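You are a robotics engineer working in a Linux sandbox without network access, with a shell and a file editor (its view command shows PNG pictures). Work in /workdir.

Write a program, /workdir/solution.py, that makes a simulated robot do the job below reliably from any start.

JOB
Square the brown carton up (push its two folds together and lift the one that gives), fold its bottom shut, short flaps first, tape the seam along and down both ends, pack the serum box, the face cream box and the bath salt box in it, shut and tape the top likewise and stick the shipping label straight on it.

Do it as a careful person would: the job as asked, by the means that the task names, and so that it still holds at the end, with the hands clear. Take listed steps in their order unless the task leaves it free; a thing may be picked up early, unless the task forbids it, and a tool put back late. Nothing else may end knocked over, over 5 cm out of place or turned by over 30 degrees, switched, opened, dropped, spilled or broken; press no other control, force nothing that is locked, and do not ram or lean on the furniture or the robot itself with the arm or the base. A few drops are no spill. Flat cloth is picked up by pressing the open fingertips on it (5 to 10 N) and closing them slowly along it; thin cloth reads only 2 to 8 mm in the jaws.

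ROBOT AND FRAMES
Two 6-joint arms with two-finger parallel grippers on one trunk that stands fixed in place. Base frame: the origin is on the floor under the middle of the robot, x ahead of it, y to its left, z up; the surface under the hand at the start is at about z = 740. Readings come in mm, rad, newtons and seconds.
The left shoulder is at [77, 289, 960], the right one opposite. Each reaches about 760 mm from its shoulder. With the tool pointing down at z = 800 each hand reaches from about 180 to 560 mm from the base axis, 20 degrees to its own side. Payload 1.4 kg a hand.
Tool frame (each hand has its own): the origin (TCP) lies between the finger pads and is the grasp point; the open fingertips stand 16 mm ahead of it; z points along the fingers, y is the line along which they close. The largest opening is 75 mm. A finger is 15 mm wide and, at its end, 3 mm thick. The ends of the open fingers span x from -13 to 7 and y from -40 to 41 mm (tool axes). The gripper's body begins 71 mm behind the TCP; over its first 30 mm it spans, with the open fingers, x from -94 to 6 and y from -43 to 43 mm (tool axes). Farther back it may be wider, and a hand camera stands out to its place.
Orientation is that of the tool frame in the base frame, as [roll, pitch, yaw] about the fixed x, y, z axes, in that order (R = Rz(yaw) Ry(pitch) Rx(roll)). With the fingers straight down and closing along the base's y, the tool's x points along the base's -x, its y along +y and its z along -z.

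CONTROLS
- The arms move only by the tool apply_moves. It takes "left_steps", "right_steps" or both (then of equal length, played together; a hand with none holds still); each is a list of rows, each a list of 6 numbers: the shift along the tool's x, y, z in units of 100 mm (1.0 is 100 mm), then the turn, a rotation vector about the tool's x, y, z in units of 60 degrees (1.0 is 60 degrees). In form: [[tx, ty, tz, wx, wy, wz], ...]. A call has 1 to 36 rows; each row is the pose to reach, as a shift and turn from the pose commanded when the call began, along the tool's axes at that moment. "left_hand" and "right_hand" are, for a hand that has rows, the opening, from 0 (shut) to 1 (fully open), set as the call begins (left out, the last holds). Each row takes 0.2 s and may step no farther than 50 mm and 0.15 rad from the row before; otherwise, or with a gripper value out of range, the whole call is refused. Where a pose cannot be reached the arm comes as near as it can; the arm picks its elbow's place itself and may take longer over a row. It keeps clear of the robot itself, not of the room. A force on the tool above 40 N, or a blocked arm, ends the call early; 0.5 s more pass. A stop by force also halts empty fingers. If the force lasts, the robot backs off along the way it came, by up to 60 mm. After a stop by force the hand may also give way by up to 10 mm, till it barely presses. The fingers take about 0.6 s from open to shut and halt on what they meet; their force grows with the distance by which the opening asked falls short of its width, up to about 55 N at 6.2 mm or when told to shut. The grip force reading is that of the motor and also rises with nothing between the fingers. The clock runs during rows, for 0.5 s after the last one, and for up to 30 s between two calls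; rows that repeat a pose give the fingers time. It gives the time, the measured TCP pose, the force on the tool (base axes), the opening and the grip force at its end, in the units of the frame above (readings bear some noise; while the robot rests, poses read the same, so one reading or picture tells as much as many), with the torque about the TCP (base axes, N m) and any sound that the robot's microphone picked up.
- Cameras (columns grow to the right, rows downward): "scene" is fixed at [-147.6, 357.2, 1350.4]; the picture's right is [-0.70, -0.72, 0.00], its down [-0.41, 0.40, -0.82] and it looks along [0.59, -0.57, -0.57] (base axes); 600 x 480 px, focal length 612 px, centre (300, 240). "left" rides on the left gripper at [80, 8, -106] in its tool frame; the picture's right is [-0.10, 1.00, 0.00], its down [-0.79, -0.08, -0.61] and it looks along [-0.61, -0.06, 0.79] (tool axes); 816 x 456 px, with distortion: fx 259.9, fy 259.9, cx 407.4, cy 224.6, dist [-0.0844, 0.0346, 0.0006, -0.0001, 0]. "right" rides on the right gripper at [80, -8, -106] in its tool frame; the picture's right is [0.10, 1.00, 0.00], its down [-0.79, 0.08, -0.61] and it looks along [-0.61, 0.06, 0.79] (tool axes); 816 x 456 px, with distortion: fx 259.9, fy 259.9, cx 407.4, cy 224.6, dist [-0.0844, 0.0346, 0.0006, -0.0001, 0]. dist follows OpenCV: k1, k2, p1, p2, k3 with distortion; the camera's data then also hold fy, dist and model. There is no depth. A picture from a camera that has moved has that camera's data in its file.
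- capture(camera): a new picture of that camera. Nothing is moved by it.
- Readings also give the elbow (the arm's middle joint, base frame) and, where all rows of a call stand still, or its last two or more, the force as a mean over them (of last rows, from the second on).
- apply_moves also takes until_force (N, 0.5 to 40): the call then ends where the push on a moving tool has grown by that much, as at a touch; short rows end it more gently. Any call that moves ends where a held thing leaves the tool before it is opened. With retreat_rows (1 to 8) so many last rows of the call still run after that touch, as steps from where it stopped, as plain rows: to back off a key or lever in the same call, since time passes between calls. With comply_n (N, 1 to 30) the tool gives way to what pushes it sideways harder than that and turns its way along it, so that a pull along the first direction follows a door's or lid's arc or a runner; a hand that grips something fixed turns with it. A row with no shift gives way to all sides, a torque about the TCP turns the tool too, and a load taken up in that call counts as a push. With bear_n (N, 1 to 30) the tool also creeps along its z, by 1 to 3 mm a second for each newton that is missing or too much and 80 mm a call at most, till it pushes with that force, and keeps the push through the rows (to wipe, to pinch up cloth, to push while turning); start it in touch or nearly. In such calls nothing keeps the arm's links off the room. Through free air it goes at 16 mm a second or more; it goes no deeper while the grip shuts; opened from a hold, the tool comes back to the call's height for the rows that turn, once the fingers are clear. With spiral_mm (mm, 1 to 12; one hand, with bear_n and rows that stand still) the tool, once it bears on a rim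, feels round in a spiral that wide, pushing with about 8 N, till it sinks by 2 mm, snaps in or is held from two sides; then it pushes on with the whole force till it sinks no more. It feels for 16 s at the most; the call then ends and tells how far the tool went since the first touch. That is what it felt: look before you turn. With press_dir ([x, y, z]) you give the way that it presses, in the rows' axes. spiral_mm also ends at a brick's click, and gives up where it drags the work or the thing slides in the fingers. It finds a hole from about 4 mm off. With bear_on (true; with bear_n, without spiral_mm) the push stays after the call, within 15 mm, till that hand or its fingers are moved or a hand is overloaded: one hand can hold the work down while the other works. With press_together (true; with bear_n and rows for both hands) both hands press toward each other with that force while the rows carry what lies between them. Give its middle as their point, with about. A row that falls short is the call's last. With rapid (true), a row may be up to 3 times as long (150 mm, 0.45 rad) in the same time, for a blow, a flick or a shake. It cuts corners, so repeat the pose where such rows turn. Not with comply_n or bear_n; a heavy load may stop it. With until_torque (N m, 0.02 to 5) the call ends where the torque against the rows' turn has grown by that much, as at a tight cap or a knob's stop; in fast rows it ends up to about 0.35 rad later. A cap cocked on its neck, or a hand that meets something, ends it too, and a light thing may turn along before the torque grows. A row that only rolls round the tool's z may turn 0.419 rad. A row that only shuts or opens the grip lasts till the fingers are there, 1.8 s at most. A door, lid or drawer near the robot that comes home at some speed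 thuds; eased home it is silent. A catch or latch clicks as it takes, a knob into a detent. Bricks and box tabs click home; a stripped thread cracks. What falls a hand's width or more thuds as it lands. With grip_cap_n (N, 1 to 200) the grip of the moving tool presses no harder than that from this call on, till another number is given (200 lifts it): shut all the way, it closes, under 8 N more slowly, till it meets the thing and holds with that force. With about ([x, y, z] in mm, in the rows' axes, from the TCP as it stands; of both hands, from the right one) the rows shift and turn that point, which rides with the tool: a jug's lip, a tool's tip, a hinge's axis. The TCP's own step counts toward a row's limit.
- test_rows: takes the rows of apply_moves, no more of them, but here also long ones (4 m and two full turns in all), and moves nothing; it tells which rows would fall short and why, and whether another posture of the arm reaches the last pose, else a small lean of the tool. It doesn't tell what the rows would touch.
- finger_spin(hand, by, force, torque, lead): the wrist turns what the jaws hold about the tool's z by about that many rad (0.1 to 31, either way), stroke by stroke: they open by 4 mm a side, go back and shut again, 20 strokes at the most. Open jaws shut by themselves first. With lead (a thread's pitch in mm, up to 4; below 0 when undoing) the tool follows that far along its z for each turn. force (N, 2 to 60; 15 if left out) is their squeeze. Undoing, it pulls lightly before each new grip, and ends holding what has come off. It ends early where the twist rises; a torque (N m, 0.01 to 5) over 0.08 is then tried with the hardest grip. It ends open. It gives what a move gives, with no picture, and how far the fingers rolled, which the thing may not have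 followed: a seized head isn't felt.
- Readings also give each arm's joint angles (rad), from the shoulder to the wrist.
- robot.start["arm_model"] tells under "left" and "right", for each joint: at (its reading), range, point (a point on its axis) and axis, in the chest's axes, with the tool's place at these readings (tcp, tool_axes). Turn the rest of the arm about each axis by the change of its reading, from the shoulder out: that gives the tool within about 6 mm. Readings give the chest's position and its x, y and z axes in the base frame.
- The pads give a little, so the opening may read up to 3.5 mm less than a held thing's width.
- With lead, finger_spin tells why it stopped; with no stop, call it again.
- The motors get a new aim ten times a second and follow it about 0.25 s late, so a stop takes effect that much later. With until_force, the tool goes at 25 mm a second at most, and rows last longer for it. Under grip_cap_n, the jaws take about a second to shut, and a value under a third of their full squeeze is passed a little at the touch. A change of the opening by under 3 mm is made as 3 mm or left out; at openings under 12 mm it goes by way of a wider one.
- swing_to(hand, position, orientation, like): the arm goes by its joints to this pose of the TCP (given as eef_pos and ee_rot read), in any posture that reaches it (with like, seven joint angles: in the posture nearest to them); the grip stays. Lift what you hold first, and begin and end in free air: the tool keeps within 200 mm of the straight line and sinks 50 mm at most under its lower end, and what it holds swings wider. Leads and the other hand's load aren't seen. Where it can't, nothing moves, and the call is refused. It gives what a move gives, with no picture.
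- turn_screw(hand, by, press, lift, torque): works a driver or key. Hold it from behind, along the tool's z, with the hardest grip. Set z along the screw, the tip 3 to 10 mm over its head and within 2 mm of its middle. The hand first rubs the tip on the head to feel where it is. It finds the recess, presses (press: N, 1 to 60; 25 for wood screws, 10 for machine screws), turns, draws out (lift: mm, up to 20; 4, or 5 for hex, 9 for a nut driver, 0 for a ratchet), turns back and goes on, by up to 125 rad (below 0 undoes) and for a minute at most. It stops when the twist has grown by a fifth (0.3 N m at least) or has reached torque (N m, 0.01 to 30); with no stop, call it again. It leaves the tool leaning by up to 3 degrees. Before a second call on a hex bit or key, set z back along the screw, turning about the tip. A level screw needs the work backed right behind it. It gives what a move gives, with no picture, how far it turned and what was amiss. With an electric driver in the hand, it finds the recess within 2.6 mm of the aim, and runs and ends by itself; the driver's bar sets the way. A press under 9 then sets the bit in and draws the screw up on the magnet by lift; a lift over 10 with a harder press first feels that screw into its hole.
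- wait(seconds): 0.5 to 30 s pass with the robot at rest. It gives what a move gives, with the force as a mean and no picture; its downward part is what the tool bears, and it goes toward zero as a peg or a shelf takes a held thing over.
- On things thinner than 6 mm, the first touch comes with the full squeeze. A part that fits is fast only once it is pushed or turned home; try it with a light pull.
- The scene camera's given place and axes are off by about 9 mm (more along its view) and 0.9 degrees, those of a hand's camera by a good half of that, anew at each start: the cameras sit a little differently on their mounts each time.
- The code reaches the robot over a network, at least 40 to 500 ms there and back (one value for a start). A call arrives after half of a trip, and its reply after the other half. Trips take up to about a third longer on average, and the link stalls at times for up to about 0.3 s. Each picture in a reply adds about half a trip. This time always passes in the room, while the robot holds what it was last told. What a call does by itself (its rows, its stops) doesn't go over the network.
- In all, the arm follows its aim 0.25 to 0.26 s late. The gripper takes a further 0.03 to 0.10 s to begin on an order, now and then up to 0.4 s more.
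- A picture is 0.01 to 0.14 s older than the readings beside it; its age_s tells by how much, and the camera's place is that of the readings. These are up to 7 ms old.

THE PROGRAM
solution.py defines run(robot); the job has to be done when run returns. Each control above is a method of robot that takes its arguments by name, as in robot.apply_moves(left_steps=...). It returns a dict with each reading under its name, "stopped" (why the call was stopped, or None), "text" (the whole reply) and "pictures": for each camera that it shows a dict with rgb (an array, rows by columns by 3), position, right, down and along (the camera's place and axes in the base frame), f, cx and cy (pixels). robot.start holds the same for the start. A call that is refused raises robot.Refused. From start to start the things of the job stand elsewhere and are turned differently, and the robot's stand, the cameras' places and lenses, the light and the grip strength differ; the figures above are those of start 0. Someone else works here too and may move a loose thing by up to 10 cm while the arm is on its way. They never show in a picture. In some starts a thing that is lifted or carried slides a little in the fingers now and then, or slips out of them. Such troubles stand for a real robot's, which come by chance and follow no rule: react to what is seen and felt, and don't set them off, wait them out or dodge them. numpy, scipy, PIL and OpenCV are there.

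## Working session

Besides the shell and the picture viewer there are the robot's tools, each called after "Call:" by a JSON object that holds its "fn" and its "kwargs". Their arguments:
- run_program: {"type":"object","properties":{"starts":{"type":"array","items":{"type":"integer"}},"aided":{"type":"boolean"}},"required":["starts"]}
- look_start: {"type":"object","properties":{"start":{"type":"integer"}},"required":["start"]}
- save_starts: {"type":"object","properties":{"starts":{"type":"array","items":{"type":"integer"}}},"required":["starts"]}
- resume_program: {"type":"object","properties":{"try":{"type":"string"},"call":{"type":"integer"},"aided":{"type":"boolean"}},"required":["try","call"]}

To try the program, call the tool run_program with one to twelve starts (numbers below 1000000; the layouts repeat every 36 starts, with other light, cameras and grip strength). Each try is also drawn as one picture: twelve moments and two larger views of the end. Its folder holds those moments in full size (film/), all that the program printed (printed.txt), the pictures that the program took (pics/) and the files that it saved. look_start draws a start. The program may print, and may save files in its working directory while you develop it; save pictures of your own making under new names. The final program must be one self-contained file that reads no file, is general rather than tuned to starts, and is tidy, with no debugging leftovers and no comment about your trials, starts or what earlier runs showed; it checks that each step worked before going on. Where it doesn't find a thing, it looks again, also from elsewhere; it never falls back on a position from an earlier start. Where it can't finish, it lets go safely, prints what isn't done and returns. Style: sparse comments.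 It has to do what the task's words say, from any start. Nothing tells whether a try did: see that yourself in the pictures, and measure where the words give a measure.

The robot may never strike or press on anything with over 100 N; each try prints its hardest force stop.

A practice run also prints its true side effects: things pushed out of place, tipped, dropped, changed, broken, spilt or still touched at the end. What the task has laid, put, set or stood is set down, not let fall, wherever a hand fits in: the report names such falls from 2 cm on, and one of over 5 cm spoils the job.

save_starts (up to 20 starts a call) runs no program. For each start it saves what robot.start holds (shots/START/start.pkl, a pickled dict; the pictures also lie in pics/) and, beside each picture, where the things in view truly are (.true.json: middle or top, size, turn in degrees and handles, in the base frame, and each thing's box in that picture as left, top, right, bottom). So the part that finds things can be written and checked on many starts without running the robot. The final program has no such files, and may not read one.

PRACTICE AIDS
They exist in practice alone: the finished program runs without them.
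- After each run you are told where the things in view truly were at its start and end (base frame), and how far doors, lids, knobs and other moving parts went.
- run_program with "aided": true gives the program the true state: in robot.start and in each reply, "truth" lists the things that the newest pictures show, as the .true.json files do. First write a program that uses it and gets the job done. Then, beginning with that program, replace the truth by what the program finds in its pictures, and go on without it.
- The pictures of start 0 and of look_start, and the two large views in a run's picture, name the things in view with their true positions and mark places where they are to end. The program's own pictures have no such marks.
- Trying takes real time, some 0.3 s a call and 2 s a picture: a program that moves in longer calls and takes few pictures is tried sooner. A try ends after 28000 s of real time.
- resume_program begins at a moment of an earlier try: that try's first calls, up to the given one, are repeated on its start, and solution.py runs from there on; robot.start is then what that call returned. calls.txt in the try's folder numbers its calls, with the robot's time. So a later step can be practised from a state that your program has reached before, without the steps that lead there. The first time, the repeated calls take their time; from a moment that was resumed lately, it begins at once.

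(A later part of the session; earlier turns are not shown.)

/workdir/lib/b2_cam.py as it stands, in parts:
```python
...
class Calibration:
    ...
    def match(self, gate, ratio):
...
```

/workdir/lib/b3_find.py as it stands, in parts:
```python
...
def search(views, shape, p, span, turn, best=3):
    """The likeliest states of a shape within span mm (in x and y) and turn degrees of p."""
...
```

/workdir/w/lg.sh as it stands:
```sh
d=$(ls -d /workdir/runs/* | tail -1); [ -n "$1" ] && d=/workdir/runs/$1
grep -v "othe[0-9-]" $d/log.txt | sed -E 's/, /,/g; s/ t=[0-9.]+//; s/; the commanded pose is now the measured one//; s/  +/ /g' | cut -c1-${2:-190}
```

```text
truly, at the start (base frame, mm): brown carton middle [457.0, -237.0, 742.0], turned -59.0 degrees; serum box middle [391.0, 189.0, 759.0], turned 104.0 degrees; brown carton inside top [419.0, -260.0, 818.0], turned -59.0 degrees; face cream box middle [471.0, 187.0, 760.0], turned -85.0 degrees; bath salt box middle [507.0, 77.0, 756.0], turned 80.0 degrees; shipping label middle [635.0, 59.0, 815.0], turned -66.0 degrees; brown carton left bottom flap middle [366.0, -251.0, 748.0], turned to 0.0 degrees (shut 90.0, open 0.0); brown carton front bottom flap middle [381.0, -283.0, 742.0], turned to 0.0 degrees (shut 90.0, open 0.0); brown carton left wall middle [439.0, -207.0, 748.0], turned to 2.0 degrees (shut 90.0, open 0.0); brown carton left top flap middle [511.0, -163.0, 748.0], turned to 0.0 degrees (shut 90.0, open 0.0); brown carton back bottom flap middle [458.0, -412.0, 751.0], turned to 0.0 degrees (shut 90.0, open 0.0); brown carton front top flap middle [533.0, -191.0, 742.0], turned to 0.0 degrees (shut 90.0, open 0.0); brown carton back wall middle [534.0, -366.0, 751.0], turned to 178.0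 degrees (shut 90.0, open 0.0); brown carton back top flap middle [610.0, -320.0, 751.0], turned to 0.0 degrees (shut 90.0, open 0.0)
truly, at the end (base frame, mm): brown carton middle [501.0, -152.0, 792.0], turned -47.0 degrees; serum box middle [434.0, -214.0, 805.0], turned -139.0 degrees; shipping label middle [635.0, 59.0, 815.0], turned -66.0 degrees; brown carton back top flap middle [389.0, -263.0, 881.0], turned to -5.7 degrees (shut 90.0, open 0.0); brown carton back wall middle [392.0, -261.0, 792.0], turned to 92.6 degrees (shut 90.0, open 0.0); brown carton right top flap middle [495.0, -262.0, 833.0], turned to 98.8 degrees (shut 90.0, open 0.0); brown carton left top flap middle [397.0, -151.0, 834.0], turned to 97.9 degrees (shut 90.0, open 0.0); brown carton front top flap middle [484.0, -167.0, 874.0], turned to 35.8 degrees (shut 90.0, open 0.0); brown carton left wall middle [370.0, -124.0, 792.0], turned to 87.4 degrees (shut 90.0, open 0.0); brown carton right bottom flap middle [495.0, -262.0, 745.0], turned to 89.7 degrees (shut 90.0, open 0.0); red tape gun middle [508.0, -599.0, 769.0], turned 29.0 degrees
truly, parts that move: brown carton left bottom flap turns from 90 (shut) to 0 (open) degrees: 0 at the start, -0.8 to 156.3 on the way, 89.7 at the end; brown carton front bottom flap turns from 90 (shut) to 0 (open) degrees: 0 at the start, -7 to 90.3 on the way, 90 at the end; brown carton left wall turns from 90 (shut) to 0 (open) degrees: 2 at the start, 2 to 135 on the way, 87.4 at the end; brown carton left top flap turns from 90 (shut) to 0 (open) degrees: 0 at the start, -10.8 to 165.2 on the way, 97.9 at the end; brown carton back bottom flap turns from 90 (shut) to 0 (open) degrees: 0 at the start, -12.2 to 90.3 on the way, 90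 at the end; brown carton front top flap turns from 90 (shut) to 0 (open) degrees: 0 at the start, -19.5 to 63.6 on the way, 35.8 at the end; brown carton back wall turns from 90 (shut) to 0 (open) degrees: 178 at the start, 45 to 178 on the way, 92.6 at the end; brown carton back top flap turns from 90 (shut) to 0 (open) degrees: 0 at the start, -6.3 to 2 on the way, -5.7 at the end
calls 445 t 1029.1 truth used | 1 | RETRY stopped in row 3 (left hand): the arm was blocked (hand on somet | RETRY stopped in row 3 (left hand): the arm was blocked (hand on somet | RETRY the tape is not cut | folding its top shut failed: it did not work in several tries | not done: folding its top shut, taping its top, sticking the label on

start 23: the program ran to its end; ended at 211 s after 108 calls; force stops 0; side effects: none; picture: runs/089_start23/film.png
truly, at the start (base frame, mm): brown carton middle [335.0, -254.0, 742.0], turned -57.0 degrees; serum box middle [238.0, 44.0, 759.0], turned -89.0 degrees; brown carton inside top [298.0, -278.0, 818.0], turned -57.0 degrees; face cream box middle [399.0, 90.0, 760.0], turned -87.0 degrees; bath salt box middle [406.0, -37.0, 756.0], turned 45.0 degrees; shipping label middle [530.0, -1.0, 815.0], turned -69.0 degrees; brown carton left wall middle [316.0, -225.0, 748.0], turned to 2.0 degrees (shut 90.0, open 0.0); brown carton back wall middle [416.0, -380.0, 751.0], turned to 178.0 degrees (shut 90.0, open 0.0); brown carton front bottom flap middle [260.0, -302.0, 742.0], turned to 0.0 degrees (shut 90.0, open 0.0); brown carton front top flap middle [410.0, -206.0, 742.0], turned to 0.0 degrees (shut 90.0, open 0.0); brown carton left bottom flap middle [245.0, -271.0, 748.0], turned to 0.0 degrees (shut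 90.0, open 0.0); brown carton left top flap middle [387.0, -179.0, 748.0], turned to 0.0 degrees (shut 90.0, open 0.0); brown carton back bottom flap middle [341.0, -428.0, 751.0], turned to 0.0 degrees (shut 90.0, open 0.0); brown carton back top flap middle [491.0, -332.0, 751.0], turned to 0.0 degrees (shut 90.0, open 0.0); face oil bottle middle [600.0, 455.0, 777.0], turned -90.0 degrees; wrapped face soap middle [595.0, 540.0, 759.0], turned -90.0 degrees
truly, at the end (base frame, mm): brown carton middle [430.0, -321.0, 742.0], turned -77.0 degrees; serum box middle [238.0, 44.0, 759.0], turned -89.0 degrees; brown carton inside top [386.0, -331.0, 818.0], turned -77.0 degrees; face cream box middle [399.0, 90.0, 760.0], turned -87.0 degrees; bath salt box middle [345.0, -15.0, 756.0], turned -150.0 degrees; shipping label middle [530.0, -1.0, 815.0], turned -69.0 degrees; brown carton front bottom flap middle [343.0, -341.0, 742.0], turned to 0.0 degrees (shut 90.0, open 0.0); brown carton left bottom flap middle [339.0, -306.0, 748.0], turned to 0.0 degrees (shut 90.0, open 0.0); brown carton back bottom flap middle [377.0, -487.0, 751.0], turned to 0.0 degrees (shut 90.0, open 0.0); brown carton left wall middle [422.0, -287.0, 748.0], turned to 2.0 degrees (shut 90.0, open 0.0); brown carton back wall middle [464.0, -467.0, 751.0], turned to 178.0 degrees (shut 90.0, open 0.0); brown carton left top flap middle [504.0, -267.0, 748.0], turned to 0.0 degrees (shut 90.0, open 0.0); brown carton front top flap middle [516.0, -301.0, 742.0], turned to 0.0 degrees (shut 90.0, open 0.0); brown carton back top flap middle [550.0, -447.0, 751.0], turned to 0.0 degrees (shut 90.0, open 0.0); face oil bottle middle [600.0, 455.0, 777.0], turned -90.0 degrees; wrapped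 face soap middle [595.0, 540.0, 759.0], turned -90.0 degrees
truly, parts that move: brown carton left wall turns from 90 (shut) to 0 (open) degrees: 2 at the start, 2 to 2 on the way, 2 at the end; brown carton back wall turns from 90 (shut) to 0 (open) degrees: 178 at the start, 178 to 178 on the way, 178 at the end; brown carton front bottom flap turns from 90 (shut) to 0 (open) degrees: 0 at the start, 0 to 0 on the way, 0 at the end; brown carton front top flap turns from 90 (shut) to 0 (open) degrees: 0 at the start, 0 to 0 on the way, 0 at the end; brown carton left bottom flap turns from 90 (shut) to 0 (open) degrees: 0 at the start, 0 to 0 on the way, 0 at the end; brown carton left top flap turns from 90 (shut) to 0 (open) degrees: 0 at the start, 0 to 0 on the way, 0 at the end; brown carton back bottom flap turns from 90 (shut) to 0 (open) degrees: 0 at the start, 0 to 0 on the way, 0 at the end; brown carton back top flap turns from 90 (shut) to 0 (open) degrees: 0 at the start, 0 to 0 on the way, 0 at the end
calls 108 t 210.7 truth used | 0 | squaring the carton up failed: it did not work in several tries | not done: squaring the carton up, folding its bottom shut, taping its

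start 30: the program ran to its end; ended at 298 s after 149 calls; force stops 1, the hardest at 46 N; side effects: none; picture: runs/089_start30/film.png
truly, at the start (base frame, mm): brown carton middle [394.0, -6.0, 742.0], turned -91.0 degrees; serum box middle [321.0, 291.0, 759.0], turned 89.0 degrees; brown carton inside top [350.0, -5.0, 818.0], turned -91.0 degrees; face cream box middle [415.0, 295.0, 760.0], turned -89.0 degrees; bath salt box middle [412.0, 183.0, 756.0], turned 152.0 degrees; shipping label middle [576.0, 180.0, 815.0], turned -110.0 degrees; brown carton front bottom flap middle [305.0, -4.0, 742.0], turned to 0.0 degrees (shut 90.0, open 0.0); brown carton left bottom flap middle [310.0, 31.0, 748.0], turned to 0.0 degrees (shut 90.0, open 0.0); brown carton back bottom flap middle [302.0, -154.0, 751.0], turned to 0.0 degrees (shut 90.0, open 0.0); brown carton right bottom flap middle [305.0, -189.0, 744.0], turned to -0.0 degrees (shut 90.0, open 0.0); brown carton left wall middle [395.0, 29.0, 748.0], turned to 2.0 degrees (shut 90.0, open 0.0); brown carton back wall middle [391.0, -156.0, 751.0], turned to 178.0 degrees (shut 90.0, open 0.0); brown carton right wall middle [390.0, -191.0, 744.0], turned to 2.0 degrees (shut 90.0, open 0.0); brown carton front top flap middle [483.0, -8.0, 742.0], turned to 0.0 degrees (shut 90.0, open 0.0); brown carton left top flap middle [480.0, 27.0, 748.0], turned to 0.0 degrees (shut 90.0, open 0.0); brown carton back top flap middle [480.0, -158.0, 751.0], turned to 0.0 degrees (shut 90.0, open 0.0)
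truly, at the end (base frame, mm): brown carton middle [351.0, -443.0, 742.0], turned -113.0 degrees; serum box middle [321.0, 291.0, 759.0], turned 89.0 degrees; brown carton inside top [310.0, -426.0, 818.0], turned -113.0 degrees; face cream box middle [415.0, 295.0, 760.0], turned -89.0 degrees; bath salt box middle [417.0, 206.0, 756.0], turned -180.0 degrees; shipping label middle [576.0, 180.0, 815.0], turned -110.0 degrees; brown carton back bottom flap middle [231.0, -498.0, 862.0], turned to -4.8 degrees (shut 90.0, open 0.0); brown carton left bottom flap middle [298.0, -351.0, 803.0], turned to -3.7 degrees (shut 90.0, open 0.0); brown carton back wall middle [312.0, -533.0, 859.0], turned to 130.8 degrees (shut 90.0, open 0.0); brown carton left wall middle [375.0, -386.0, 802.0], turned to 49.2 degrees (shut 90.0, open 0.0); brown carton front bottom flap middle [270.0, -408.0, 748.0], turned to 9.2 degrees (shut 90.0, open 0.0); brown carton left top flap middle [453.0, -419.0, 802.0], turned to 0.0 degrees (shut 90.0, open 0.0); brown carton back top flap middle [394.0, -568.0, 859.0], turned to 0.0 degrees (shut 90.0, open 0.0); brown carton right bottom flap middle [209.0, -557.0, 799.0], turned to 0.4 degrees (shut 90.0, open 0.0); brown carton front top flap middle [432.0, -478.0, 742.0], turned to 1.0 degrees (shut 90.0, open 0.0); red tape gun middle [244.0, -721.0, 769.0], turned 7.0 degrees
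truly, parts that move: brown carton front bottom flap turns from 90 (shut) to 0 (open) degrees: 0 at the start, 0 to 15 on the way, 9.2 at the end; brown carton left bottom flap turns from 90 (shut) to 0 (open) degrees: 0 at the start, -6.7 to 1.3 on the way, -3.7 at the end; brown carton back bottom flap turns from 90 (shut) to 0 (open) degrees: 0 at the start, -21.7 to 0 on the way, -4.8 at the end; brown carton right bottom flap turns from 90 (shut) to 0 (open) degrees: -0 at the start, -1.3 to 0.4 on the way, 0.4 at the end; brown carton left wall turns from 90 (shut) to 0 (open) degrees: 2 at the start, 2 to 135 on the way, 49.2 at the end; brown carton back wall turns from 90 (shut) to 0 (open) degrees: 178 at the start, 45 to 178 on the way, 130.8 at the end; brown carton right wall turns from 90 (shut) to 0 (open) degrees: 2 at the start, 2 to 135 on the way, 49.2 at the end; brown carton front top flap turns from 90 (shut) to 0 (open) degrees: 0 at the start, -2.1 to 5.3 on the way, 1 at the end
calls 148 t 298.2 truth used | 4 | RETRY stopped in row 11 (right hand): the arm was blocked; the command | RETRY stopped in row 4 (right hand): the arm was blocked; the commande | RETRY stopped in row 5 (right hand): the arm was blocked (forearm on s | putting the tape gun back failed: it did not work in several tries | not done: squaring the carton up, folding its bottom shut, taping its

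start 32: the program ran to its end; ended at 641 s after 320 calls; force stops 0; side effects: none; picture: runs/089_start32/film.png
truly, at the start (base frame, mm): serum box middle [446.0, 137.0, 759.0], turned -79.0 degrees; brown carton inside top [510.0, -87.0, 818.0], turned -108.0 degrees; face cream box middle [520.0, 235.0, 760.0], turned -90.0 degrees; bath salt box middle [552.0, 143.0, 756.0], turned -25.0 degrees; shipping label middle [649.0, 160.0, 815.0], turned -90.0 degrees; brown carton back bottom flap middle [422.0, -216.0, 751.0], turned to 0.0 degrees (shut 90.0, open 0.0); brown carton front bottom flap middle [468.0, -73.0, 742.0], turned to 0.0 degrees (shut 90.0, open 0.0); brown carton left bottom flap middle [482.0, -41.0, 748.0], turned to 0.0 degrees (shut 90.0, open 0.0); brown carton right bottom flap middle [415.0, -251.0, 744.0], turned to -0.0 degrees (shut 90.0, open 0.0); brown carton back wall middle [506.0, -243.0, 751.0], turned to 178.0 degrees (shut 90.0, open 0.0); brown carton left wall middle [563.0, -67.0, 748.0], turned to 2.0 degrees (shut 90.0, open 0.0); brown carton right wall middle [496.0, -277.0, 744.0], turned to 2.0 degrees (shut 90.0, open 0.0); brown carton back top flap middle [591.0, -270.0, 751.0], turned to 0.0 degrees (shut 90.0, open 0.0); label feeder middle [675.0, 160.0, 777.0], turned -90.0 degrees; brown carton front top flap middle [637.0, -127.0, 742.0], turned to 0.0 degrees (shut 90.0, open 0.0); brown carton left top flap middle [644.0, -93.0, 748.0], turned to 0.0 degrees (shut 90.0, open 0.0)
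truly, at the end (base frame, mm): brown carton middle [423.0, -287.0, 866.0], turned -34.0 degrees; serum box middle [388.0, 143.0, 759.0], turned 32.0 degrees; brown carton inside top [465.0, -223.0, 911.0], turned -34.0 degrees; face cream box middle [520.0, 235.0, 760.0], turned -90.0 degrees; bath salt box middle [502.0, 342.0, 756.0], turned 2.0 degrees; shipping label middle [649.0, 160.0, 815.0], turned -90.0 degrees; brown carton front bottom flap middle [444.0, -255.0, 917.0], turned to 90.4 degrees (shut 90.0, open 0.0); brown carton left bottom flap middle [406.0, -185.0, 909.0], turned to 95.7 degrees (shut 90.0, open 0.0); brown carton front top flap middle [423.0, -287.0, 778.0], turned to 0.3 degrees (shut 90.0, open 0.0); brown carton left wall middle [375.0, -163.0, 866.0], turned to 87.4 degrees (shut 90.0, open 0.0); brown carton right bottom flap middle [530.0, -264.0, 910.0], turned to 95.1 degrees (shut 90.0, open 0.0); brown carton back bottom flap middle [492.0, -194.0, 917.0], turned to 90.4 degrees (shut 90.0, open 0.0); brown carton right wall middle [561.0, -287.0, 866.0], turned to 87.4 degrees (shut 90.0, open 0.0); brown carton left top flap middle [374.0, -162.0, 782.0], turned to -1.2 degrees (shut 90.0, open 0.0); brown carton back wall middle [513.0, -163.0, 866.0], turned to 92.6 degrees (shut 90.0, open 0.0); brown carton right top flap middle [561.0, -287.0, 782.0], turned to -0.0 degrees (shut 90.0, open 0.0)
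truly, parts that move: brown carton back bottom flap turns from 90 (shut) to 0 (open) degrees: 0 at the start, -10.5 to 90.5 on the way, 90.4 at the end; brown carton front bottom flap turns from 90 (shut) to 0 (open) degrees: 0 at the start, -5.3 to 90.5 on the way, 90.4 at the end; brown carton left bottom flap turns from 90 (shut) to 0 (open) degrees: 0 at the start, -0.7 to 163.1 on the way, 95.7 at the end; brown carton right bottom flap turns from 90 (shut) to 0 (open) degrees: -0 at the start, -0.1 to 161.8 on the way, 95.1 at the end; brown carton back wall turns from 90 (shut) to 0 (open) degrees: 178 at the start, 45 to 178 on the way, 92.6 at the end; brown carton left wall turns from 90 (shut) to 0 (open) degrees: 2 at the start, 2 to 135 on the way, 87.4 at the end; brown carton right wall turns from 90 (shut) to 0 (open) degrees: 2 at the start, 2 to 135 on the way, 87.4 at the end; brown carton back top flap turns from 90 (shut) to 0 (open) degrees: 0 at the start, -1.2 to 2.3 on the way, -0.5 at the end
calls 320 t 641.5 truth used | 1 | RETRY stopped in row 3 (left hand): the arm was blocked (hand on somet | RETRY stopped in row 3 (left hand): the arm was blocked (hand on somet | RETRY stopped in row 6 (left hand): the arm was blocked (hand on somet | taping its bottom failed: it did not work in several tries | not done: taping its bottom, turning it upright, packing the boxes, fo
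```

```bash
cd /workdir
for s in 0 1; do echo "#### $s"; bash w/lg.sh 089_start$s 170 | grep -vE "^ way|^ pair" | tail -n +8 | cut -c1-170 | head -90; done
```

```text
#### 0
 face cream box [431,132,4] [0.2,0.9,-0.3] [0.78,203.0,1.29]
[28] real=227 cpu=33 ===== squaring the carton up
 parking [330.0,-745.6,10.0] 1.7
[30] spot gun 50 [414,-667,-19] err [1,2,2] [0.6,39.0,0.85]
[32] gun gripped | l p=[300,379,981] e=[0,-1,1]/0 W=[0,0,-1] o=75.1 | r p=[337,-659,763] e=[3,-1,1]/1 W=[0,0,0] o=21.8
 # 33 stopped in row 5 (right hand): the held thing left the tool
 RETRY stopped in row 5 (right hand): the held thing left the tool
[41] spot gun 130 [412,-669,-16] err [2,-1,3] [0.76,52.0,1.13]
[43] spot gun 50 [412,-667,-17] err [2,1,1] [0.66,40.0,0.83]
[45] gun gripped | l p=[300,380,978] e=[0,0,-2]/0 W=[0,0,1] o=75.1 | r p=[331,-659,761] e=[0,1,-1]/0 W=[0,0,0] o=21.8
[52] spot gun 50 [326,-749,10] err [1,-4,0] [0.68,46.0,0.87]
 stand [460.0,-205.0,-47.0] [61.9,76.6,90.3,103.7,117.4]
 flat [452.5,-208.4,-132.3] [439.0,-232.0,-77.0] 1.4
 lying [460.0,-210.0,-65.0] 1.2
 restow bath salt box right [330.0,35.0,210.0]
[54] spot bath salt box 50 [448,32,-47] err [3,2,1] [0.78,18.0,0.72]
[56] grip | l p=[300,380,977] e=[0,0,-3]/0 W=[0,0,2] o=75.1 | r p=[444,34,765] e=[-3,2,-4]/1 W=[0,0,1] o=49.7
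 # 57 stopped in row 3 (right hand): the held thing left the tool
 # 58 stopped (right hand): the held thing left the tool
 RETRY stopped in row 3 (right hand): the held thing left the tool
[64] spot bath salt box 130 [443,33,-49] err [0,3,-1] [0.69,42.0,1.26]
 restow bath salt box right [330.0,35.0,210.0]
[66] spot bath salt box 50 [446,34,-47] err [3,3,1] [0.75,18.0,0.75]
[68] grip | l p=[299,379,980] e=[-1,-1,0]/0 W=[0,0,0] o=0.0 | r p=[445,31,765] e=[-1,-3,-4]/1 W=[-1,0,1] o=49.7
[72] down | l p=[298,379,980] e=[-2,-1,0]/0 W=[0,0,0] o=0.0 | r p=[328,33,765] e=[-2,-2,-4]/1 W=[0,0,0] o=49.3
[77] spot flat carton 50 [450,-204,-131] err [-2,3,1] [0.56,79.0,0.28]
[79] dragged | l p=[394,-151,763] e=[3,11,-4]/2 W=[-1,-1,-6] o=0.0 | r p=[450,-391,765] e=[-28,7,-2]/7 W=[3,-1,-6] o=0.0
[83] spot flat carton 130 [424,-225,-95] err None [0.77,138.0,0.37]
[86] spot flat carton 50 [418,-223,-95] err [-3,-2,0] [0.53,85.0,0.17]
[89] touch | l p=[434,-94,755] e=[-1,11,0]/2 W=[0,-6,-6] o=0.0 | r p=[399,-471,755] e=[-2,15,-3]/4 W=[0,2,1] o=0.0
[91] shove 30 23 | l p=[435,-93,756] e=[1,1,0]/1 W=[-1,-7,-5] o=0.0 | r p=[405,-434,850] e=[-1,5,0]/1 W=[1,6,-2] o=0.0
[93] astride | l p=[439,-87,756] e=[5,7,0]/1 W=[-1,-3,-5] o=0.0 | r p=[406,-434,816] e=[0,0,1]/1 W=[0,0,0] o=75.1
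[94] 99 | l p=[438,-87,755] e=[4,8,0]/2 W=[-1,-3,-5] o=0.0 | r p=[418,-286,898] e=[-3,-12,2]/1 W=[1,3,-10] o=75.1
[97] 136 | l p=[446,37,904] e=[0,1,-2]/1 W=[0,0,0] o=0.0 | r p=[422,-210,853] e=[-4,-1,1]/1 W=[1,0,-7] o=75.1
[102] track Lying [424,-215,-97,-2,2,2,5,-3] err [-1,-3,0,0,2,2,4,-3] 0.5 155 1
[104] confirm [-1,0,1] 0.64 49 true [1,3,0]
[106] gripped | l p=[298,380,980] e=[-2,0,0]/0 W=[0,0,0] o=0.0 | r p=[328,-184,921] e=[7,3,9]/4 W=[-5,0,-2] o=3.2
[107] stands | l p=[298,380,980] e=[-2,0,0]/0 W=[0,0,0] o=0.0 | r p=[494,-146,988] e=[-5,3,14]/2 W=[6,-2,-7] o=4.3
[112] track Carton [461,-212,-40,4,-1,2,-1,2] err [6,-1,0,-2,0,2,-1,1] 0.51 153 1
[112] real=770 cpu=41 ===== folding its bottom shut
[116] confirm [-3,0,0] 0.67 65 true [-6,1,0]
[117] spread | l p=[502,-148,993] e=[0,0,5]/1 W=[0,-1,-1] o=0.0 | r p=[405,-260,969] e=[-4,-2,-1]/1 W=[1,1,0] o=0.0
[121] track Carton [425,-239,-29,3,-1,1,7,-16] err [-3,-8,-1,-3,1,1,8,-12] 0.37 182 4
[124] track Carton [426,-234,-30,3,1,0,2,-2] err [-2,-3,-3,-3,2,0,2,2] 0.38 285 4
[127] track Carton [426,-240,-28,4,-1,2,7,-9] err [-1,-9,-1,-2,0,2,7,-4] 0.36 476 4
[129] confirm [-6,2,1] 0.79 43 true [1,9,1]
[132] shifted | l p=[299,380,980] e=[-1,0,0]/0 W=[0,0,0] o=0.0 | r p=[406,-253,965] e=[-2,1,1]/1 W=[1,0,-1] o=2.9
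[137] track Carton [455,-202,-46,0,0,0,0,-4] err [4,1,0,0,1,0,-1,0] 0.62 162 1
[141] confirm [-4,-1,0] 0.75 67 true [-4,-1,0]
[142] spread | l p=[502,-142,992] e=[0,-3,4]/1 W=[0,0,0] o=0.0 | r p=[401,-249,969] e=[2,0,-1]/0 W=[-1,0,1] o=0.0
[147] track Carton [453,-204,-43,1,0,-1,-6,-14] err [0,0,0,0,1,-1,0,-2] 0.53 178 1
[150] confirm [3,-3,0] 0.4 117 true [-1,2,0]
[151] in | l p=[358,-146,889] e=[2,-2,2]/1 W=[-1,0,-2] o=75.1 | r p=[503,-302,891] e=[-4,2,2]/1 W=[1,0,-3] o=74.9
[152] pinched | l p=[358,-145,889] e=[1,-1,2]/1 W=[0,0,-2] o=17.3 | r p=[507,-306,890] e=[0,-2,0]/1 W=[0,0,-2] o=17.5
[158] track Carton [455,-208,-45,2,97,98,-8,-13] err [3,0,0,0,-2,-1,-2,0] 0.4 192 4
[161] track Carton [454,-209,-45,3,97,98,-6,-13] err [3,-1,0,1,-2,0,0,-1] 0.35 388 4
[164] track Carton [453,-208,-45,3,95,97,-6,-14] err [1,0,0,1,-3,-1,0,-1] 0.32 567 4
folding its bottom shut failed: the carton is not to be seen
[164] real=1099 cpu=76 ===== letting go
[166] real=1117 cpu=76 ===== setting the box down
[166] real=1117 cpu=76 ===== laying the tape gun down
[166] real=1117 cpu=76 ===== putting the tape gun back
[168] spot gun 50 [328,-747,11] err [4,-2,2] [0.65,40.0,0.88]
[170] gun gripped | l p=[297,379,980] e=[-3,-1,0]/0 W=[0,0,0] o=14.0 | r p=[252,-779,760] e=[-1,1,-2]/0 W=[0,0,1] o=21.8
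[177] spot gun 50 [406,-663,-22] err [0,-1,0] [0.66,40.0,0.78]
[177] real=1163 cpu=76 ===== clearing the hands
not done: folding its bottom shut,taping its bottom,turning it upright,packing the boxes,folding its top shut,taping its top,sticking the label on
#### 1
 face cream box [453,242,-12] [0.6,1.2,-0.9] [0.67,193.0,1.21]
[28] real=183 cpu=32 ===== squaring the carton up
 parking [355.0,-615.7,20.0] 1.8
[30] spot gun 50 [478,-531,15] err [8,1,0] [0.67,40.0,0.81]
[32] gun gripped | l p=[300,379,981] e=[0,-1,1]/0 W=[0,0,0] o=75.0 | r p=[426,-559,758] e=[-3,3,-4]/1 W=[0,0,2] o=21.8
[39] spot gun 50 [348,-614,20] err [5,-2,0] [0.67,40.0,0.78]
 stand [460.0,-205.0,-47.0] [140.0,142.5,127.0,113.4,104.4]
 flat [478.0,-167.8,-113.5] [480.0,-173.0,-77.0] 1.5
 lying [460.0,-210.0,-65.0] 1.2
 restow bath salt box left [330.0,210.0,210.0]
[41] spot bath salt box 50 [515,133,75] err [-9,-6,1] [0.88,16.0,0.73]
[44] spot bath salt box 130 [534,153,74] err [0,4,0] [0.73,33.0,1.16]
 MOVED the bath salt box has moved
[48] spot flat carton 50 [474,-164,-114] err [-4,2,0] [0.48,89.0,0.24]
[50] dragged | l p=[438,-92,764] e=[3,9,-4]/2 W=[-1,-1,-5] o=0.0 | r p=[490,-338,765] e=[-29,1,-2]/7 W=[3,0,-6] o=0.0
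[54] spot flat carton 130 [474,-174,-92] err [1,-5,-1] [0.55,144.0,0.38]
[57] spot flat carton 50 [470,-170,-92] err [-3,-1,-1] [0.56,76.0,0.15]
[60] touch | l p=[475,-42,755] e=[-3,12,0]/3 W=[0,-7,-7] o=0.0 | r p=[460,-420,756] e=[-4,16,-3]/3 W=[0,2,1] o=0.0
[62] shove 30 23 | l p=[475,-41,755] e=[0,1,0]/1 W=[-1,-7,-5] o=0.0 | r p=[465,-384,848] e=[-1,4,-3]/1 W=[0,6,-1] o=0.0
[64] astride | l p=[476,-40,755] e=[1,2,1]/1 W=[-1,-2,-4] o=0.0 | r p=[467,-384,816] e=[1,-2,1]/1 W=[0,0,0] o=75.0
[65] 99 | l p=[476,-39,755] e=[1,3,0]/0 W=[-1,-2,-4] o=0.0 | r p=[467,-224,897] e=[-3,-3,0]/1 W=[1,2,-8] o=75.0
[68] 136 | l p=[480,90,904] e=[1,2,-1]/0 W=[0,0,0] o=0.0 | r p=[464,-160,853] e=[-8,-3,0]/2 W=[1,0,-7] o=75.0
[73] track Lying [472,-163,-92,-1,-1,-1,-1,1] err [2,4,0,1,-1,-1,-1,1] 0.44 178 4
[75] confirm [-5,-9,0] 0.72 58 true [-2,-4,0]
[77] gripped | l p=[300,379,979] e=[0,-1,-1]/0 W=[0,0,1] o=0.0 | r p=[371,-144,920] e=[4,1,8]/4 W=[-1,0,-2] o=3.1
[78] stands | l p=[300,379,979] e=[0,-1,-1]/0 W=[0,0,1] o=0.0 | r p=[494,-147,994] e=[-5,2,21]/2 W=[7,-3,-8] o=3.9
[83] track Carton [467,-218,-40,6,4,-4,-1,3] err [6,1,0,0,2,-4,-1,2] 0.51 164 1
[83] real=607 cpu=42 ===== folding its bottom shut
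[87] confirm [-2,-1,0] 0.67 62 true [-6,-1,0]
[88] spread | l p=[515,-155,990] e=[4,2,2]/1 W=[-1,0,0] o=0.0 | r p=[409,-264,967] e=[-4,-1,-3]/1 W=[0,1,1] o=0.0
[93] track Carton [432,-253,-31,7,3,-1,0,-8] err [2,-1,0,0,2,-1,1,-1] 0.55 173 1
[95] confirm [-4,2,0] 0.8 54 true [-2,1,0]
[98] shifted | l p=[296,378,981] e=[-4,-2,1]/0 W=[0,0,-1] o=0.0 | r p=[400,-258,962] e=[-4,-1,-3]/1 W=[0,0,1] o=2.8
[103] track Carton [465,-212,-47,7,-1,1,-1,-7] err [5,2,0,0,-2,1,-1,0] 0.52 167 1
[107] confirm [-3,-2,0] 0.73 68 true [-5,-2,0]
[108] spread | l p=[519,-159,990] e=[-1,-1,2]/1 W=[0,1,0] o=0.0 | r p=[404,-250,971] e=[3,0,1]/0 W=[0,0,0] o=0.0
[113] track Carton [472,-215,-41,8,3,-3,-8,-13] err [4,1,0,1,1,-3,-3,0] 0.56 155 1
[115] confirm [-4,0,-1] 0.78 41 true [-4,-1,0]
[118] shifted | l p=[299,378,980] e=[-1,-2,0]/1 W=[0,0,0] o=0.0 | r p=[396,-263,963] e=[-3,-1,-1]/1 W=[0,0,0] o=2.8
[123] track Carton [465,-216,-47,8,2,-1,-4,-15] err [2,0,1,1,0,-1,2,-3] 0.5 165 1
[126] confirm [4,-1,0] 0.48 124 true [-2,0,-1]
[127] in | l p=[367,-160,899] e=[5,-6,11]/3 W=[-1,0,-4] o=75.0 | r p=[506,-317,891] e=[-4,-2,2]/0 W=[0,0,-3] o=75.0
[128] pinched | l p=[364,-157,894] e=[3,-3,7]/2 W=[-1,0,-3] o=16.8 | r p=[512,-319,889] e=[2,-3,0]/1 W=[-1,0,-2] o=17.4
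[134] track Carton [466,-219,-48,2,96,98,-3,-15] err [2,-3,0,-1,-2,-1,3,-3] 0.34 192 4
[137] track Carton [466,-219,-48,2,97,98,-4,-14] err [2,-3,0,0,-1,-1,2,-2] 0.34 368 4
[140] track Carton [466,-218,-48,2,97,98,-4,-12] err [3,-2,0,0,-1,-1,2,1] 0.34 549 4
folding its bottom shut failed: the carton is not to be seen
[140] real=969 cpu=61 ===== letting go
[142] real=989 cpu=61 ===== setting the box down
[142] real=989 cpu=61 ===== laying the tape gun down
[142] real=989 cpu=61 ===== putting the tape gun back
[144] spot gun 50 [350,-613,20] err [7,-2,1] [0.69,38.0,0.79]
[146] gun gripped | l p=[296,378,978] e=[-4,-2,-2]/1 W=[0,0,1] o=14.0 | r p=[304,-646,760] e=[0,1,-2]/0 W=[0,0,1] o=21.8
[153] spot gun 50 [467,-533,16] err [5,-2,0] [0.73,46.0,0.78]
[153] real=1035 cpu=62 ===== clearing the hands
not done: folding its bottom shut,taping its bottom,turning it upright,packing the boxes,folding its top shut,taping its top,sticking the label on
```

```bash
cd /workdir; cat > w/lq.sh <<'E'
# lq.sh RUN FROM TO : compact log between call numbers
python - "$@" <<'P'
import sys,re
run,a,b=sys.argv[1],int(sys.argv[2]),int(sys.argv[3]); w=int(sys.argv[4]) if len(sys.argv)>4 else 150; n=0
for l in open(f'/workdir/runs/{run}/log.txt'):
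    m=re.match(r'\[(\d+)\]| *# (\d+)',l)
    if m: n=int(m[1] or m[2])
    if not a<=n<=b or re.search(r'othe[0-9-]',l) or 'real=' in l and '=====' not in l: continue
    l=re.sub(r' t=[0-9.]+| real=\d+ cpu=\d+|; the commanded pose is now the measured one| \| l p=\[(29\d|30\d),3[78]\d,9[78]\d\][^|]*| \| r p=\[(29\d|30\d),-3[78]\d,9[78]\d\][^|]*','',l.rstrip().replace(', ',','))
    print(re.sub(' +',' ',l)[:w])
P
E
bash w/lq.sh 089_start2 40 100 | grep -v "^ way"; echo; bash w/lq.sh 089_start23 55 100 | grep -v "^ way"
```

```text
[41] spot bath salt box 50 [420,-63,-23] err [-2,0,-1] [0.9,18.0,0.88]
[43] grip| r p=[420,-66,767] e=[0,-3,-2]/0 W=[0,0,1] o=49.4
[47] down| r p=[285,108,769] e=[-1,-2,0]/1 W=[0,0,-2] o=49.4
 pair 162 l:reac3.1,trun5.1,room2.4,slop2.8 r:reac2.9,trun8.0,room4.5,slop3.1
[52] spot flat carton 50 [464,-283,-89] err [-2,-4,0] [0.57,87.0,0.24]
[54] dragged | l p=[426,-201,764] e=[17,9,-3]/3 W=[-2,0,-5] o=0.0 | r p=[466,-456,766] e=[1,2,-1]/0 W=[0,0,-6] o=0.0
[58] spot flat carton 130 [464,-283,-88] err [0,-2,1] [0.66,138.0,0.35]
 pair 162 l:reac3.3,trun5.1,room2.6,slop2.8 r:reac2.9,trun8.0,room4.5,slop3.1
[61] spot flat carton 50 [459,-283,-88] err [-5,-2,1] [0.61,86.0,0.22]
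[63] dragged | l p=[423,-201,763] e=[15,9,-4]/3 W=[-2,0,-5] o=0.0 | r p=[470,-452,767] e=[5,6,0]/1 W=[-1,-1,-6] o=0.0
[67] spot flat carton 130 [460,-286,-87] err [1,-3,0] [0.6,138.0,0.35]
 pair 168 l:reac2.8,trun5.3,room2.2,slop2.7 r:reac2.9,trun8.0,room4.5,slop3.1
[70] spot flat carton 50 [456,-286,-87] err [-4,-3,0] [0.6,78.0,0.26]
[72] dragged | l p=[422,-202,763] e=[14,8,-3]/2 W=[-2,0,-5] o=0.0 | r p=[468,-454,766] e=[3,4,-1]/1 W=[-1,0,-6] o=0.0
[76] spot flat carton 130 [459,-287,-87] err [1,-3,0] [0.66,138.0,0.35]
 pair 168 l:reac2.8,trun5.3,room2.3,slop2.7 r:reac2.9,trun8.0,room4.5,slop3.1
[79] spot flat carton 50 [454,-290,-86] err [-5,-6,1] [0.53,78.0,0.26]
[81] dragged | l p=[419,-205,763] e=[10,5,-3]/2 W=[-2,1,-5] o=0.0 | r p=[468,-457,767] e=[4,2,0]/1 W=[0,0,-6] o=0.0
[85] spot flat carton 130 [459,-286,-87] err [1,-2,0] [0.68,138.0,0.35]
 pair 168 l:reac2.8,trun5.3,room2.2,slop2.7 r:reac2.9,trun8.0,room4.5,slop3.1
[88] spot flat carton 50 [454,-290,-86] err [-4,-6,1] [0.51,78.0,0.25]
[90] dragged | l p=[420,-203,762] e=[11,7,-4]/2 W=[-2,1,-5] o=0.0 | r p=[467,-455,767] e=[3,3,0]/1 W=[0,-1,-6] o=0.0
[94] spot flat carton 130 [459,-287,-86] err [1,-2,1] [0.67,137.0,0.35]
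squaring the carton up failed: it did not work in several tries
[94] ===== letting go
[96] ===== setting the box down
[96] ===== laying the tape gun down
[96] ===== putting the tape gun back
[98] spot gun 50 [358,-694,20] err [6,-2,0] [0.73,43.0,0.81]
[100] gun gripped| r p=[313,-729,761] e=[2,0,-1]/0 W=[0,0,0] o=21.9

[58] spot flat carton 130 [415,-317,-73] err [1,-2,0] [0.42,142.0,0.33]
 pair 216 l:reac2.4,trun3.5,room4.0,slop2.6 r:reac2.4,trun8.0,room2.7,slop3.1
[61] spot flat carton 50 [418,-317,-74] err [4,-3,-1] [0.52,69.0,0.17]
[63] dragged | l p=[375,-242,763] e=[-20,4,-2]/5 W=[4,-3,-9] o=0.0 | r p=[466,-486,767] e=[-5,5,0]/2 W=[1,0,-7] o=0.0
[67] spot flat carton 130 [423,-320,-75] err [2,-2,-1] [0.42,142.0,0.33]
 pair 216 l:reac2.4,trun3.9,room4.0,slop2.6 r:reac2.4,trun8.0,room2.7,slop3.1
[70] spot flat carton 50 [429,-320,-73] err [9,-2,1] [0.51,68.0,0.18]
[72] dragged | l p=[378,-243,764] e=[-18,3,-2]/4 W=[3,-3,-8] o=0.0 | r p=[467,-487,767] e=[-4,4,0]/1 W=[1,0,-6] o=0.0
[76] spot flat carton 130 [422,-324,-73] err [-2,-4,3] [0.42,143.0,0.33]
 pair 216 l:reac2.4,trun3.8,room4.0,slop2.6 r:reac2.4,trun8.0,room2.7,slop3.1
[79] spot flat carton 50 [427,-324,-76] err [4,-5,-1] [0.52,69.0,0.19]
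[81] dragged | l p=[375,-248,764] e=[-20,-2,-2]/4 W=[3,0,-7] o=0.0 | r p=[471,-489,767] e=[0,2,0]/0 W=[0,0,-6] o=0.0
[85] spot flat carton 130 [429,-321,-76] err [2,-1,1] [0.48,143.0,0.33]
 pair 216 l:reac2.4,trun4.2,room4.0,slop2.6 r:reac2.4,trun8.0,room2.7,slop3.1
[88] spot flat carton 50 [433,-324,-78] err [6,-4,0] [0.58,65.0,0.19]
[90] dragged | l p=[385,-243,764] e=[-10,3,-2]/3 W=[2,-2,-8] o=0.0 | r p=[468,-487,767] e=[-3,3,0]/1 W=[0,0,-6] o=0.0
[94] spot flat carton 130 [428,-323,-77] err [0,-3,0] [0.48,143.0,0.34]
squaring the carton up failed: it did not work in several tries
[94] ===== letting go
[96] ===== setting the box down
[96] ===== laying the tape gun down
[96] ===== putting the tape gun back
[98] spot gun 50 [323,-724,10] err [6,-2,0] [0.7,42.0,0.8]
[100] gun gripped| r p=[248,-754,761] e=[1,1,-1]/0 W=[0,0,0] o=22.0
```

```bash
cd /workdir; bash w/lq.sh 089_start4 135 245 | grep -v "^ pair"
```

```text
[135] shifted| r p=[347,-317,963] e=[-3,0,-2]/1 W=[0,0,0] o=2.9
[140] track Carton [416,-278,-52,7,2,-1,-2,-7] err [1,1,0,-1,2,-1,-1,2] 0.57 167 1
[143] confirm [0,2,0] 0.51 76 true [0,0,0]
[144] spread | l p=[472,-226,970] e=[0,0,-11]/1 W=[-1,1,0] o=0.0 | r p=[353,-308,970] e=[1,0,1]/1 W=[0,1,0] o=0.0
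[148] track Carton [366,-308,-56,0,2,-2,-3,-13] err [0,2,0,0,2,-2,-2,1] 0.61 161 2
 way right r:reac1.6,trun3.2,cart1.9,room8.0
[150] confirm [-1,0,0] 0.76 44 true [0,-2,0]
[153] shifted| r p=[347,-318,962] e=[-3,-1,-3]/1 W=[0,0,1] o=2.9
[158] track Carton [413,-272,-53,1,2,0,-3,-14] err [1,3,0,0,2,0,-1,0] 0.55 168 1
[161] confirm [0,-2,0] 0.54 84 true [-1,-3,0]
[162] spread | l p=[466,-220,982] e=[1,-3,-6]/1 W=[-1,2,1] o=0.0 | r p=[353,-310,969] e=[0,-1,-1]/1 W=[0,1,1] o=0.0
[167] track Carton [391,-285,-41,5,1,-2,-4,-14] err [1,2,0,1,1,-2,-3,1] 0.6 157 1
 way right r:reac1.8,trun3.4,cart1.9,room8.0
[169] confirm [-1,-3,0] 0.74 45 true [-1,-2,0]
[172] shifted| r p=[347,-316,961] e=[-2,1,-4]/1 W=[0,0,2] o=2.9
[177] track Carton [415,-275,-52,5,0,0,-3,-13] err [2,0,0,0,0,0,-1,2] 0.54 166 1
[180] confirm [-1,-1,0] 0.59 122 true [-2,0,0]
[181] in | l p=[322,-208,896] e=[2,-3,8]/1 W=[0,0,-4] o=75.0 | r p=[446,-379,889] e=[-5,4,1]/2 W=[1,-1,-2] o=75.0
[182] pinched | l p=[320,-204,892] e=[0,1,5]/1 W=[1,-1,-3] o=17.3 | r p=[450,-383,885] e=[-2,-1,-3]/1 W=[0,0,-1] o=17.2
[188] track Carton [412,-275,-53,2,95,96,-1,-19] err [-1,-1,0,0,-1,-1,0,-2] 0.55 199 1
 way left l:reac2.0,trun0.8,flap1.3,room4.2
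[190] confirm [0,2,0] 0.86 18 true [1,1,0]
[192] flap held | l p=[429,-137,974] e=[-1,0,-1]/0 W=[0,0,0] o=2.8
 # 193 stopped in row 22 (left hand): the arm was blocked
[195] creased | l p=[367,-183,930] e=[0,0,0]/0 W=[0,0,0] o=2.8
[201] track Carton [414,-275,-52,3,86,89,0,45] err [-1,0,0,1,-2,-1,1,1] 0.52 182 1
 way left l:reac1.9,trun1.1,flap1.1,room4.0
[203] confirm [2,0,2] 0.65 27 true [1,0,0]
[205] flap held | l p=[290,-236,976] e=[1,1,-2]/0 W=[0,1,0] o=2.8
 # 206 stopped in row 19 (left hand): the arm was blocked
[208] creased | l p=[335,-199,930] e=[0,0,0]/0 W=[0,0,0] o=2.8
[214] track Carton [418,-274,-53,2,86,89,44,48] err [3,2,0,0,-2,-1,-1,4] 0.43 182 4
[214] ===== taping its bottom
[216] spot gun 50 [319,-721,10] err [3,-1,0] [0.61,38.0,0.54]
[218] gun gripped| r p=[265,-748,762] e=[-3,-1,0]/1 W=[1,0,-1] o=21.8
 way left l:reac3.9,trun5.1,arm9.4,gun3.7,room5.8
 way left l:reac1.0,trun8.0,slop1.5,arm2.2,gun1.2,room4.8
[221] confirm [-1,1,0] 0.61 57 true [-3,-2,0]
[222] halfway | l p=[372,-214,947] e=[2,-3,-1]/1 W=[-1,1,-6] o=75.0 | r p=[268,-747,839] e=[0,0,-3]/1 W=[0,0,0] o=21.8
 # 223 stopped in row 3 (left hand): the arm was blocked (hand on something outside)
 RETRY stopped in row 3 (left hand): the arm was blocked (hand on something outside)
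[236] track Carton [418,-270,-52,5,89,89,43,47] err [6,1,1,3,1,0,-4,1] 0.36 188 5
[239] track Carton [413,-272,-53,2,88,89,46,45] err [0,-1,0,0,0,-1,-1,-1] 0.32 371 5
[242] track Carton [413,-272,-53,3,88,89,46,45] err [0,-1,0,0,-1,-1,-1,-2] 0.33 547 5
taping its bottom failed: the carton is not to be seen
[242] ===== letting go
[244] ===== setting the box down
[244] ===== laying the tape gun down
[244] ===== putting the tape gun back
 way right r:reac1.9,trun6.8,room10.0
```

```bash
cd /workdir; bash w/lq.sh 089_start32 150 300 | grep -v "^ pair"
```

```text
[150] confirm [-1,2,0] 0.73 42 true [-5,2,0]
[151] spread | l p=[525,-169,983] e=[2,0,-2]/1 W=[-1,1,1] o=0.0 | r p=[399,-261,968] e=[-5,-2,-1]/2 W=[1,1,0] o=0.0
[155] track Carton [450,-231,-40,9,-2,-1,-8,-6] err [4,-2,0,0,-1,-1,-4,-1] 0.53 163 1
[158] confirm [-1,-2,0] 0.46 126 true [-4,2,0]
[159] in | l p=[346,-187,898] e=[5,-6,11]/2 W=[0,0,-4] o=74.9 | r p=[503,-326,894] e=[-3,-2,5]/0 W=[1,0,-4] o=74.6
 # 160 stopped in row 1 (left hand): the held thing left the tool
[163] pinched | l p=[343,-182,893] e=[2,-2,6]/1 W=[0,0,-3] o=15.5 | r p=[507,-327,890] e=[2,-3,0]/1 W=[0,0,-2] o=15.8
[169] track Carton [449,-232,-41,4,103,103,-3,-8] err [3,-2,0,1,-1,-2,1,-2] 0.54 198 1
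 way left l:reac2.1,trun0.9,flap1.1,room5.5
[171] confirm [-2,1,0] 0.71 22 true [-3,2,0]
[173] flap held | l p=[432,-101,978] e=[0,2,1]/0 W=[2,-2,-1] o=2.6
[175] creased | l p=[385,-156,924] e=[-1,-1,1]/1 W=[0,0,-11] o=2.6
[181] track Carton [451,-232,-42,2,93,93,-4,48] err [5,1,0,0,-3,-3,0,1] 0.51 177 1
 way left l:reac1.7,trun1.3,flap1.2,room5.5
[183] confirm [-5,3,1] 0.76 25 true [-5,-1,0]
[185] flap held | l p=[320,-223,978] e=[1,-1,0]/0 W=[-1,1,1] o=2.6
 # 186 stopped in row 20 (left hand): the arm was blocked
[188] creased | l p=[356,-176,933] e=[0,0,0]/0 W=[0,0,0] o=2.6
[194] track Carton [452,-233,-43,2,93,93,43,47] err [5,1,0,0,-3,-3,-1,1] 0.48 163 1
[194] ===== taping its bottom
[196] spot gun 50 [408,-619,29] err [4,-4,1] [0.64,37.0,0.44]
[198] gun gripped| r p=[367,-661,763] e=[-1,-1,1]/0 W=[1,0,0] o=21.8
 way left l:reac4.0,trun5.3,arm9.2,gun3.7,room7.1
 way left l:reac3.5,trun8.0,slop1.8,arm2.3,gun1.3,room6.6
[201] confirm [-2,3,1] 0.45 54 true [-5,-4,1]
[202] halfway | l p=[393,-181,951] e=[-1,-2,3]/0 W=[1,-1,-8] o=74.9 | r p=[369,-660,838] e=[1,1,-4]/0 W=[-1,0,0] o=21.8
 # 203 stopped in row 3 (left hand): the arm was blocked (hand on something outside)
 RETRY stopped in row 3 (left hand): the arm was blocked (hand on something outside)
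 # 208 stopped in row 5 (right hand): the arm was blocked the right forearm leant on something,up to 11 N
[218] track Carton [443,-234,-43,2,94,95,46,48] err [2,-2,0,0,-2,0,-1,-1] 0.53 161 1
[218] TAPE [0.02,0.0,0.0]
[220] spot gun 50 [411,-616,31] err [6,-3,1] [0.67,42.0,0.45]
[222] gun gripped| r p=[371,-658,764] e=[-1,1,2]/0 W=[1,0,-1] o=21.8
 way left l:reac4.1,trun5.0,arm9.2,gun3.7,room7.1
 way left l:reac3.6,trun8.0,slop1.8,arm2.4,gun1.3,room6.6
[225] confirm [-2,0,0] 0.61 58 true [-2,2,0]
[226] halfway | l p=[383,-181,949] e=[-2,-1,1]/1 W=[0,0,-7] o=74.9 | r p=[374,-659,842] e=[1,0,0]/1 W=[0,0,0] o=21.8
 # 227 stopped in row 3 (left hand): the arm was blocked (hand on something outside)
 RETRY stopped in row 3 (left hand): the arm was blocked (hand on something outside)
 # 232 the right forearm leant on something,up to 18 N
 # 233 the right forearm leant on something,up to 12 N
[240] track Carton [438,-233,-43,2,95,96,47,49] err [2,-3,1,0,-1,1,-1,-1] 0.51 171 1
[240] TAPE [0.02,0.0,0.0]
[242] spot gun 50 [413,-615,31] err [5,-3,0] [0.68,42.0,0.49]
[244] gun gripped| r p=[374,-658,763] e=[0,1,1]/0 W=[0,0,0] o=21.8
 way left l:reac1.2,trun5.4,arm7.5,gun3.7,room7.1
 way left l:reac1.8,trun8.0,slop1.8,arm2.4,gun1.3,room6.6
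[247] confirm [0,3,-1] 0.63 55 true [-2,3,-1]
[248] halfway | l p=[381,-183,951] e=[0,-3,1]/1 W=[0,0,-7] o=74.6 | r p=[375,-659,842] e=[1,0,0]/1 W=[0,0,0] o=21.8
[249] held | l p=[376,-181,936] e=[-5,-1,2]/1 W=[1,0,-14] o=26.4 | r p=[375,-659,842] e=[1,0,0]/1 W=[0,0,0] o=21.8
[251] roller 160 3 -76 beta 85 skew 0 0 F [0,-1,2]
[252] roller 120 1 -62 beta 86 skew 0 0 F [-5,0,0]
[253] heard: rip roller 118 0 -15 beta 85 skew 0 0 F [-5,0,0]
[254] heard: rip,rip roller 40 -5 13 beta 88 skew -1 1 F [-1,0,-7]
 # 257 stopped in row 6 (left hand): the arm was blocked (hand on something outside)
 RETRY stopped in row 6 (left hand): the arm was blocked (hand on something outside)
 # 263 heard: snap
[270] track Sealed [439,-227,-43,0,90,90,90,90] err [3,1,1,-2,-6,-5,0,0] 0.51 148 1
[270] TAPE [0.29,0.0,0.0]
[272] spot gun 50 [430,-611,30] err [6,-4,0] [0.69,39.0,0.43]
[274] gun gripped| r p=[389,-653,762] e=[-2,0,0]/0 W=[0,0,0] o=21.8
 way left l:reac1.7,trun5.4,arm7.5,gun3.7,room7.1
 way left l:reac2.9,trun8.0,slop2.4,arm2.3,gun1.3,room7.2
[277] confirm [2,-2,2] 0.38 34 true [-3,-1,-1]
[280] track Sealed [440,-228,-44,0,90,90,90,90] err [4,0,0,-2,-6,-5,0,0] 0.44 142 1
[282] halfway | l p=[375,-165,938] e=[-7,9,-12]/4 W=[1,-1,-6] o=74.9 | r p=[381,-356,1254] e=[-2,-2,2]/0 W=[5,4,1] o=21.8
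[283] held | l p=[374,-168,935] e=[-8,7,1]/2 W=[2,-2,-15] o=26.1 | r p=[381,-356,1254] e=[-2,-2,2]/0 W=[5,4,1] o=21.8
[285] roller 157 2 -73 beta 85 skew 0 0 F [0,-1,0]
[286] roller 125 1 -66 beta 85 skew 0 0 F [-5,-1,1]
[287] heard: rip roller 125 1 -18 beta 85 skew 0 0 F [-5,0,0]
[288] heard: rip,rip roller 53 0 16 beta 87 skew -1 0 F [-1,0,-8]
[291] beside | l p=[445,-142,934] e=[0,1,-2]/1 W=[0,0,-12] o=0.0 | r p=[499,-273,1130] e=[3,-2,0]/1 W=[-1,1,-8] o=21.8
[293] heard: rip,rip,rip,rip roller -137 1 -14 beta 38 skew 0 0 F [0,0,1]
[294] heard: rip roller -113 -11 -11 beta 35 skew -1 1 F [4,0,0]
[295] heard: rip roller -104 -12 -75 beta 35 skew -1 2 F [6,3,-1]
 # 296 heard: snap
[296] heard: snap roller -160 4 26 beta 60 skew 0 0 F [0,-1,1]
```

```bash
cd /workdir; ls runs/089_start32 | head -12; sed -n '202,204p;249p;257p' runs/089_start32/calls.txt | cut -c1-420; grep -h "blocked" runs/089_start*/log.txt | grep "^ *#" | sed -E 's/; the comm.*//; s/^ *# [0-9]+ //; s/row [0-9]+//' | sort | uniq -c
```

```text
calls.txt
film
film.png
log.txt
log107_track.pkl
log111_confirm.pkl
log116_track.pkl
log118_confirm.pkl
log126_track.pkl
log130_confirm.pkl
log136_track.pkl
log138_confirm.pkl
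202 416.7 s apply_moves
203 418.4 s apply_moves
204 419.2 s swing_to
249 502.2 s apply_moves
257 521.6 s apply_moves
     11 stopped in  (left hand): the arm was blocked
      6 stopped in  (left hand): the arm was blocked (hand on something outside)
      4 stopped in  (right hand): the arm was blocked
      3 stopped in  (right hand): the arm was blocked (forearm on something outside)
```

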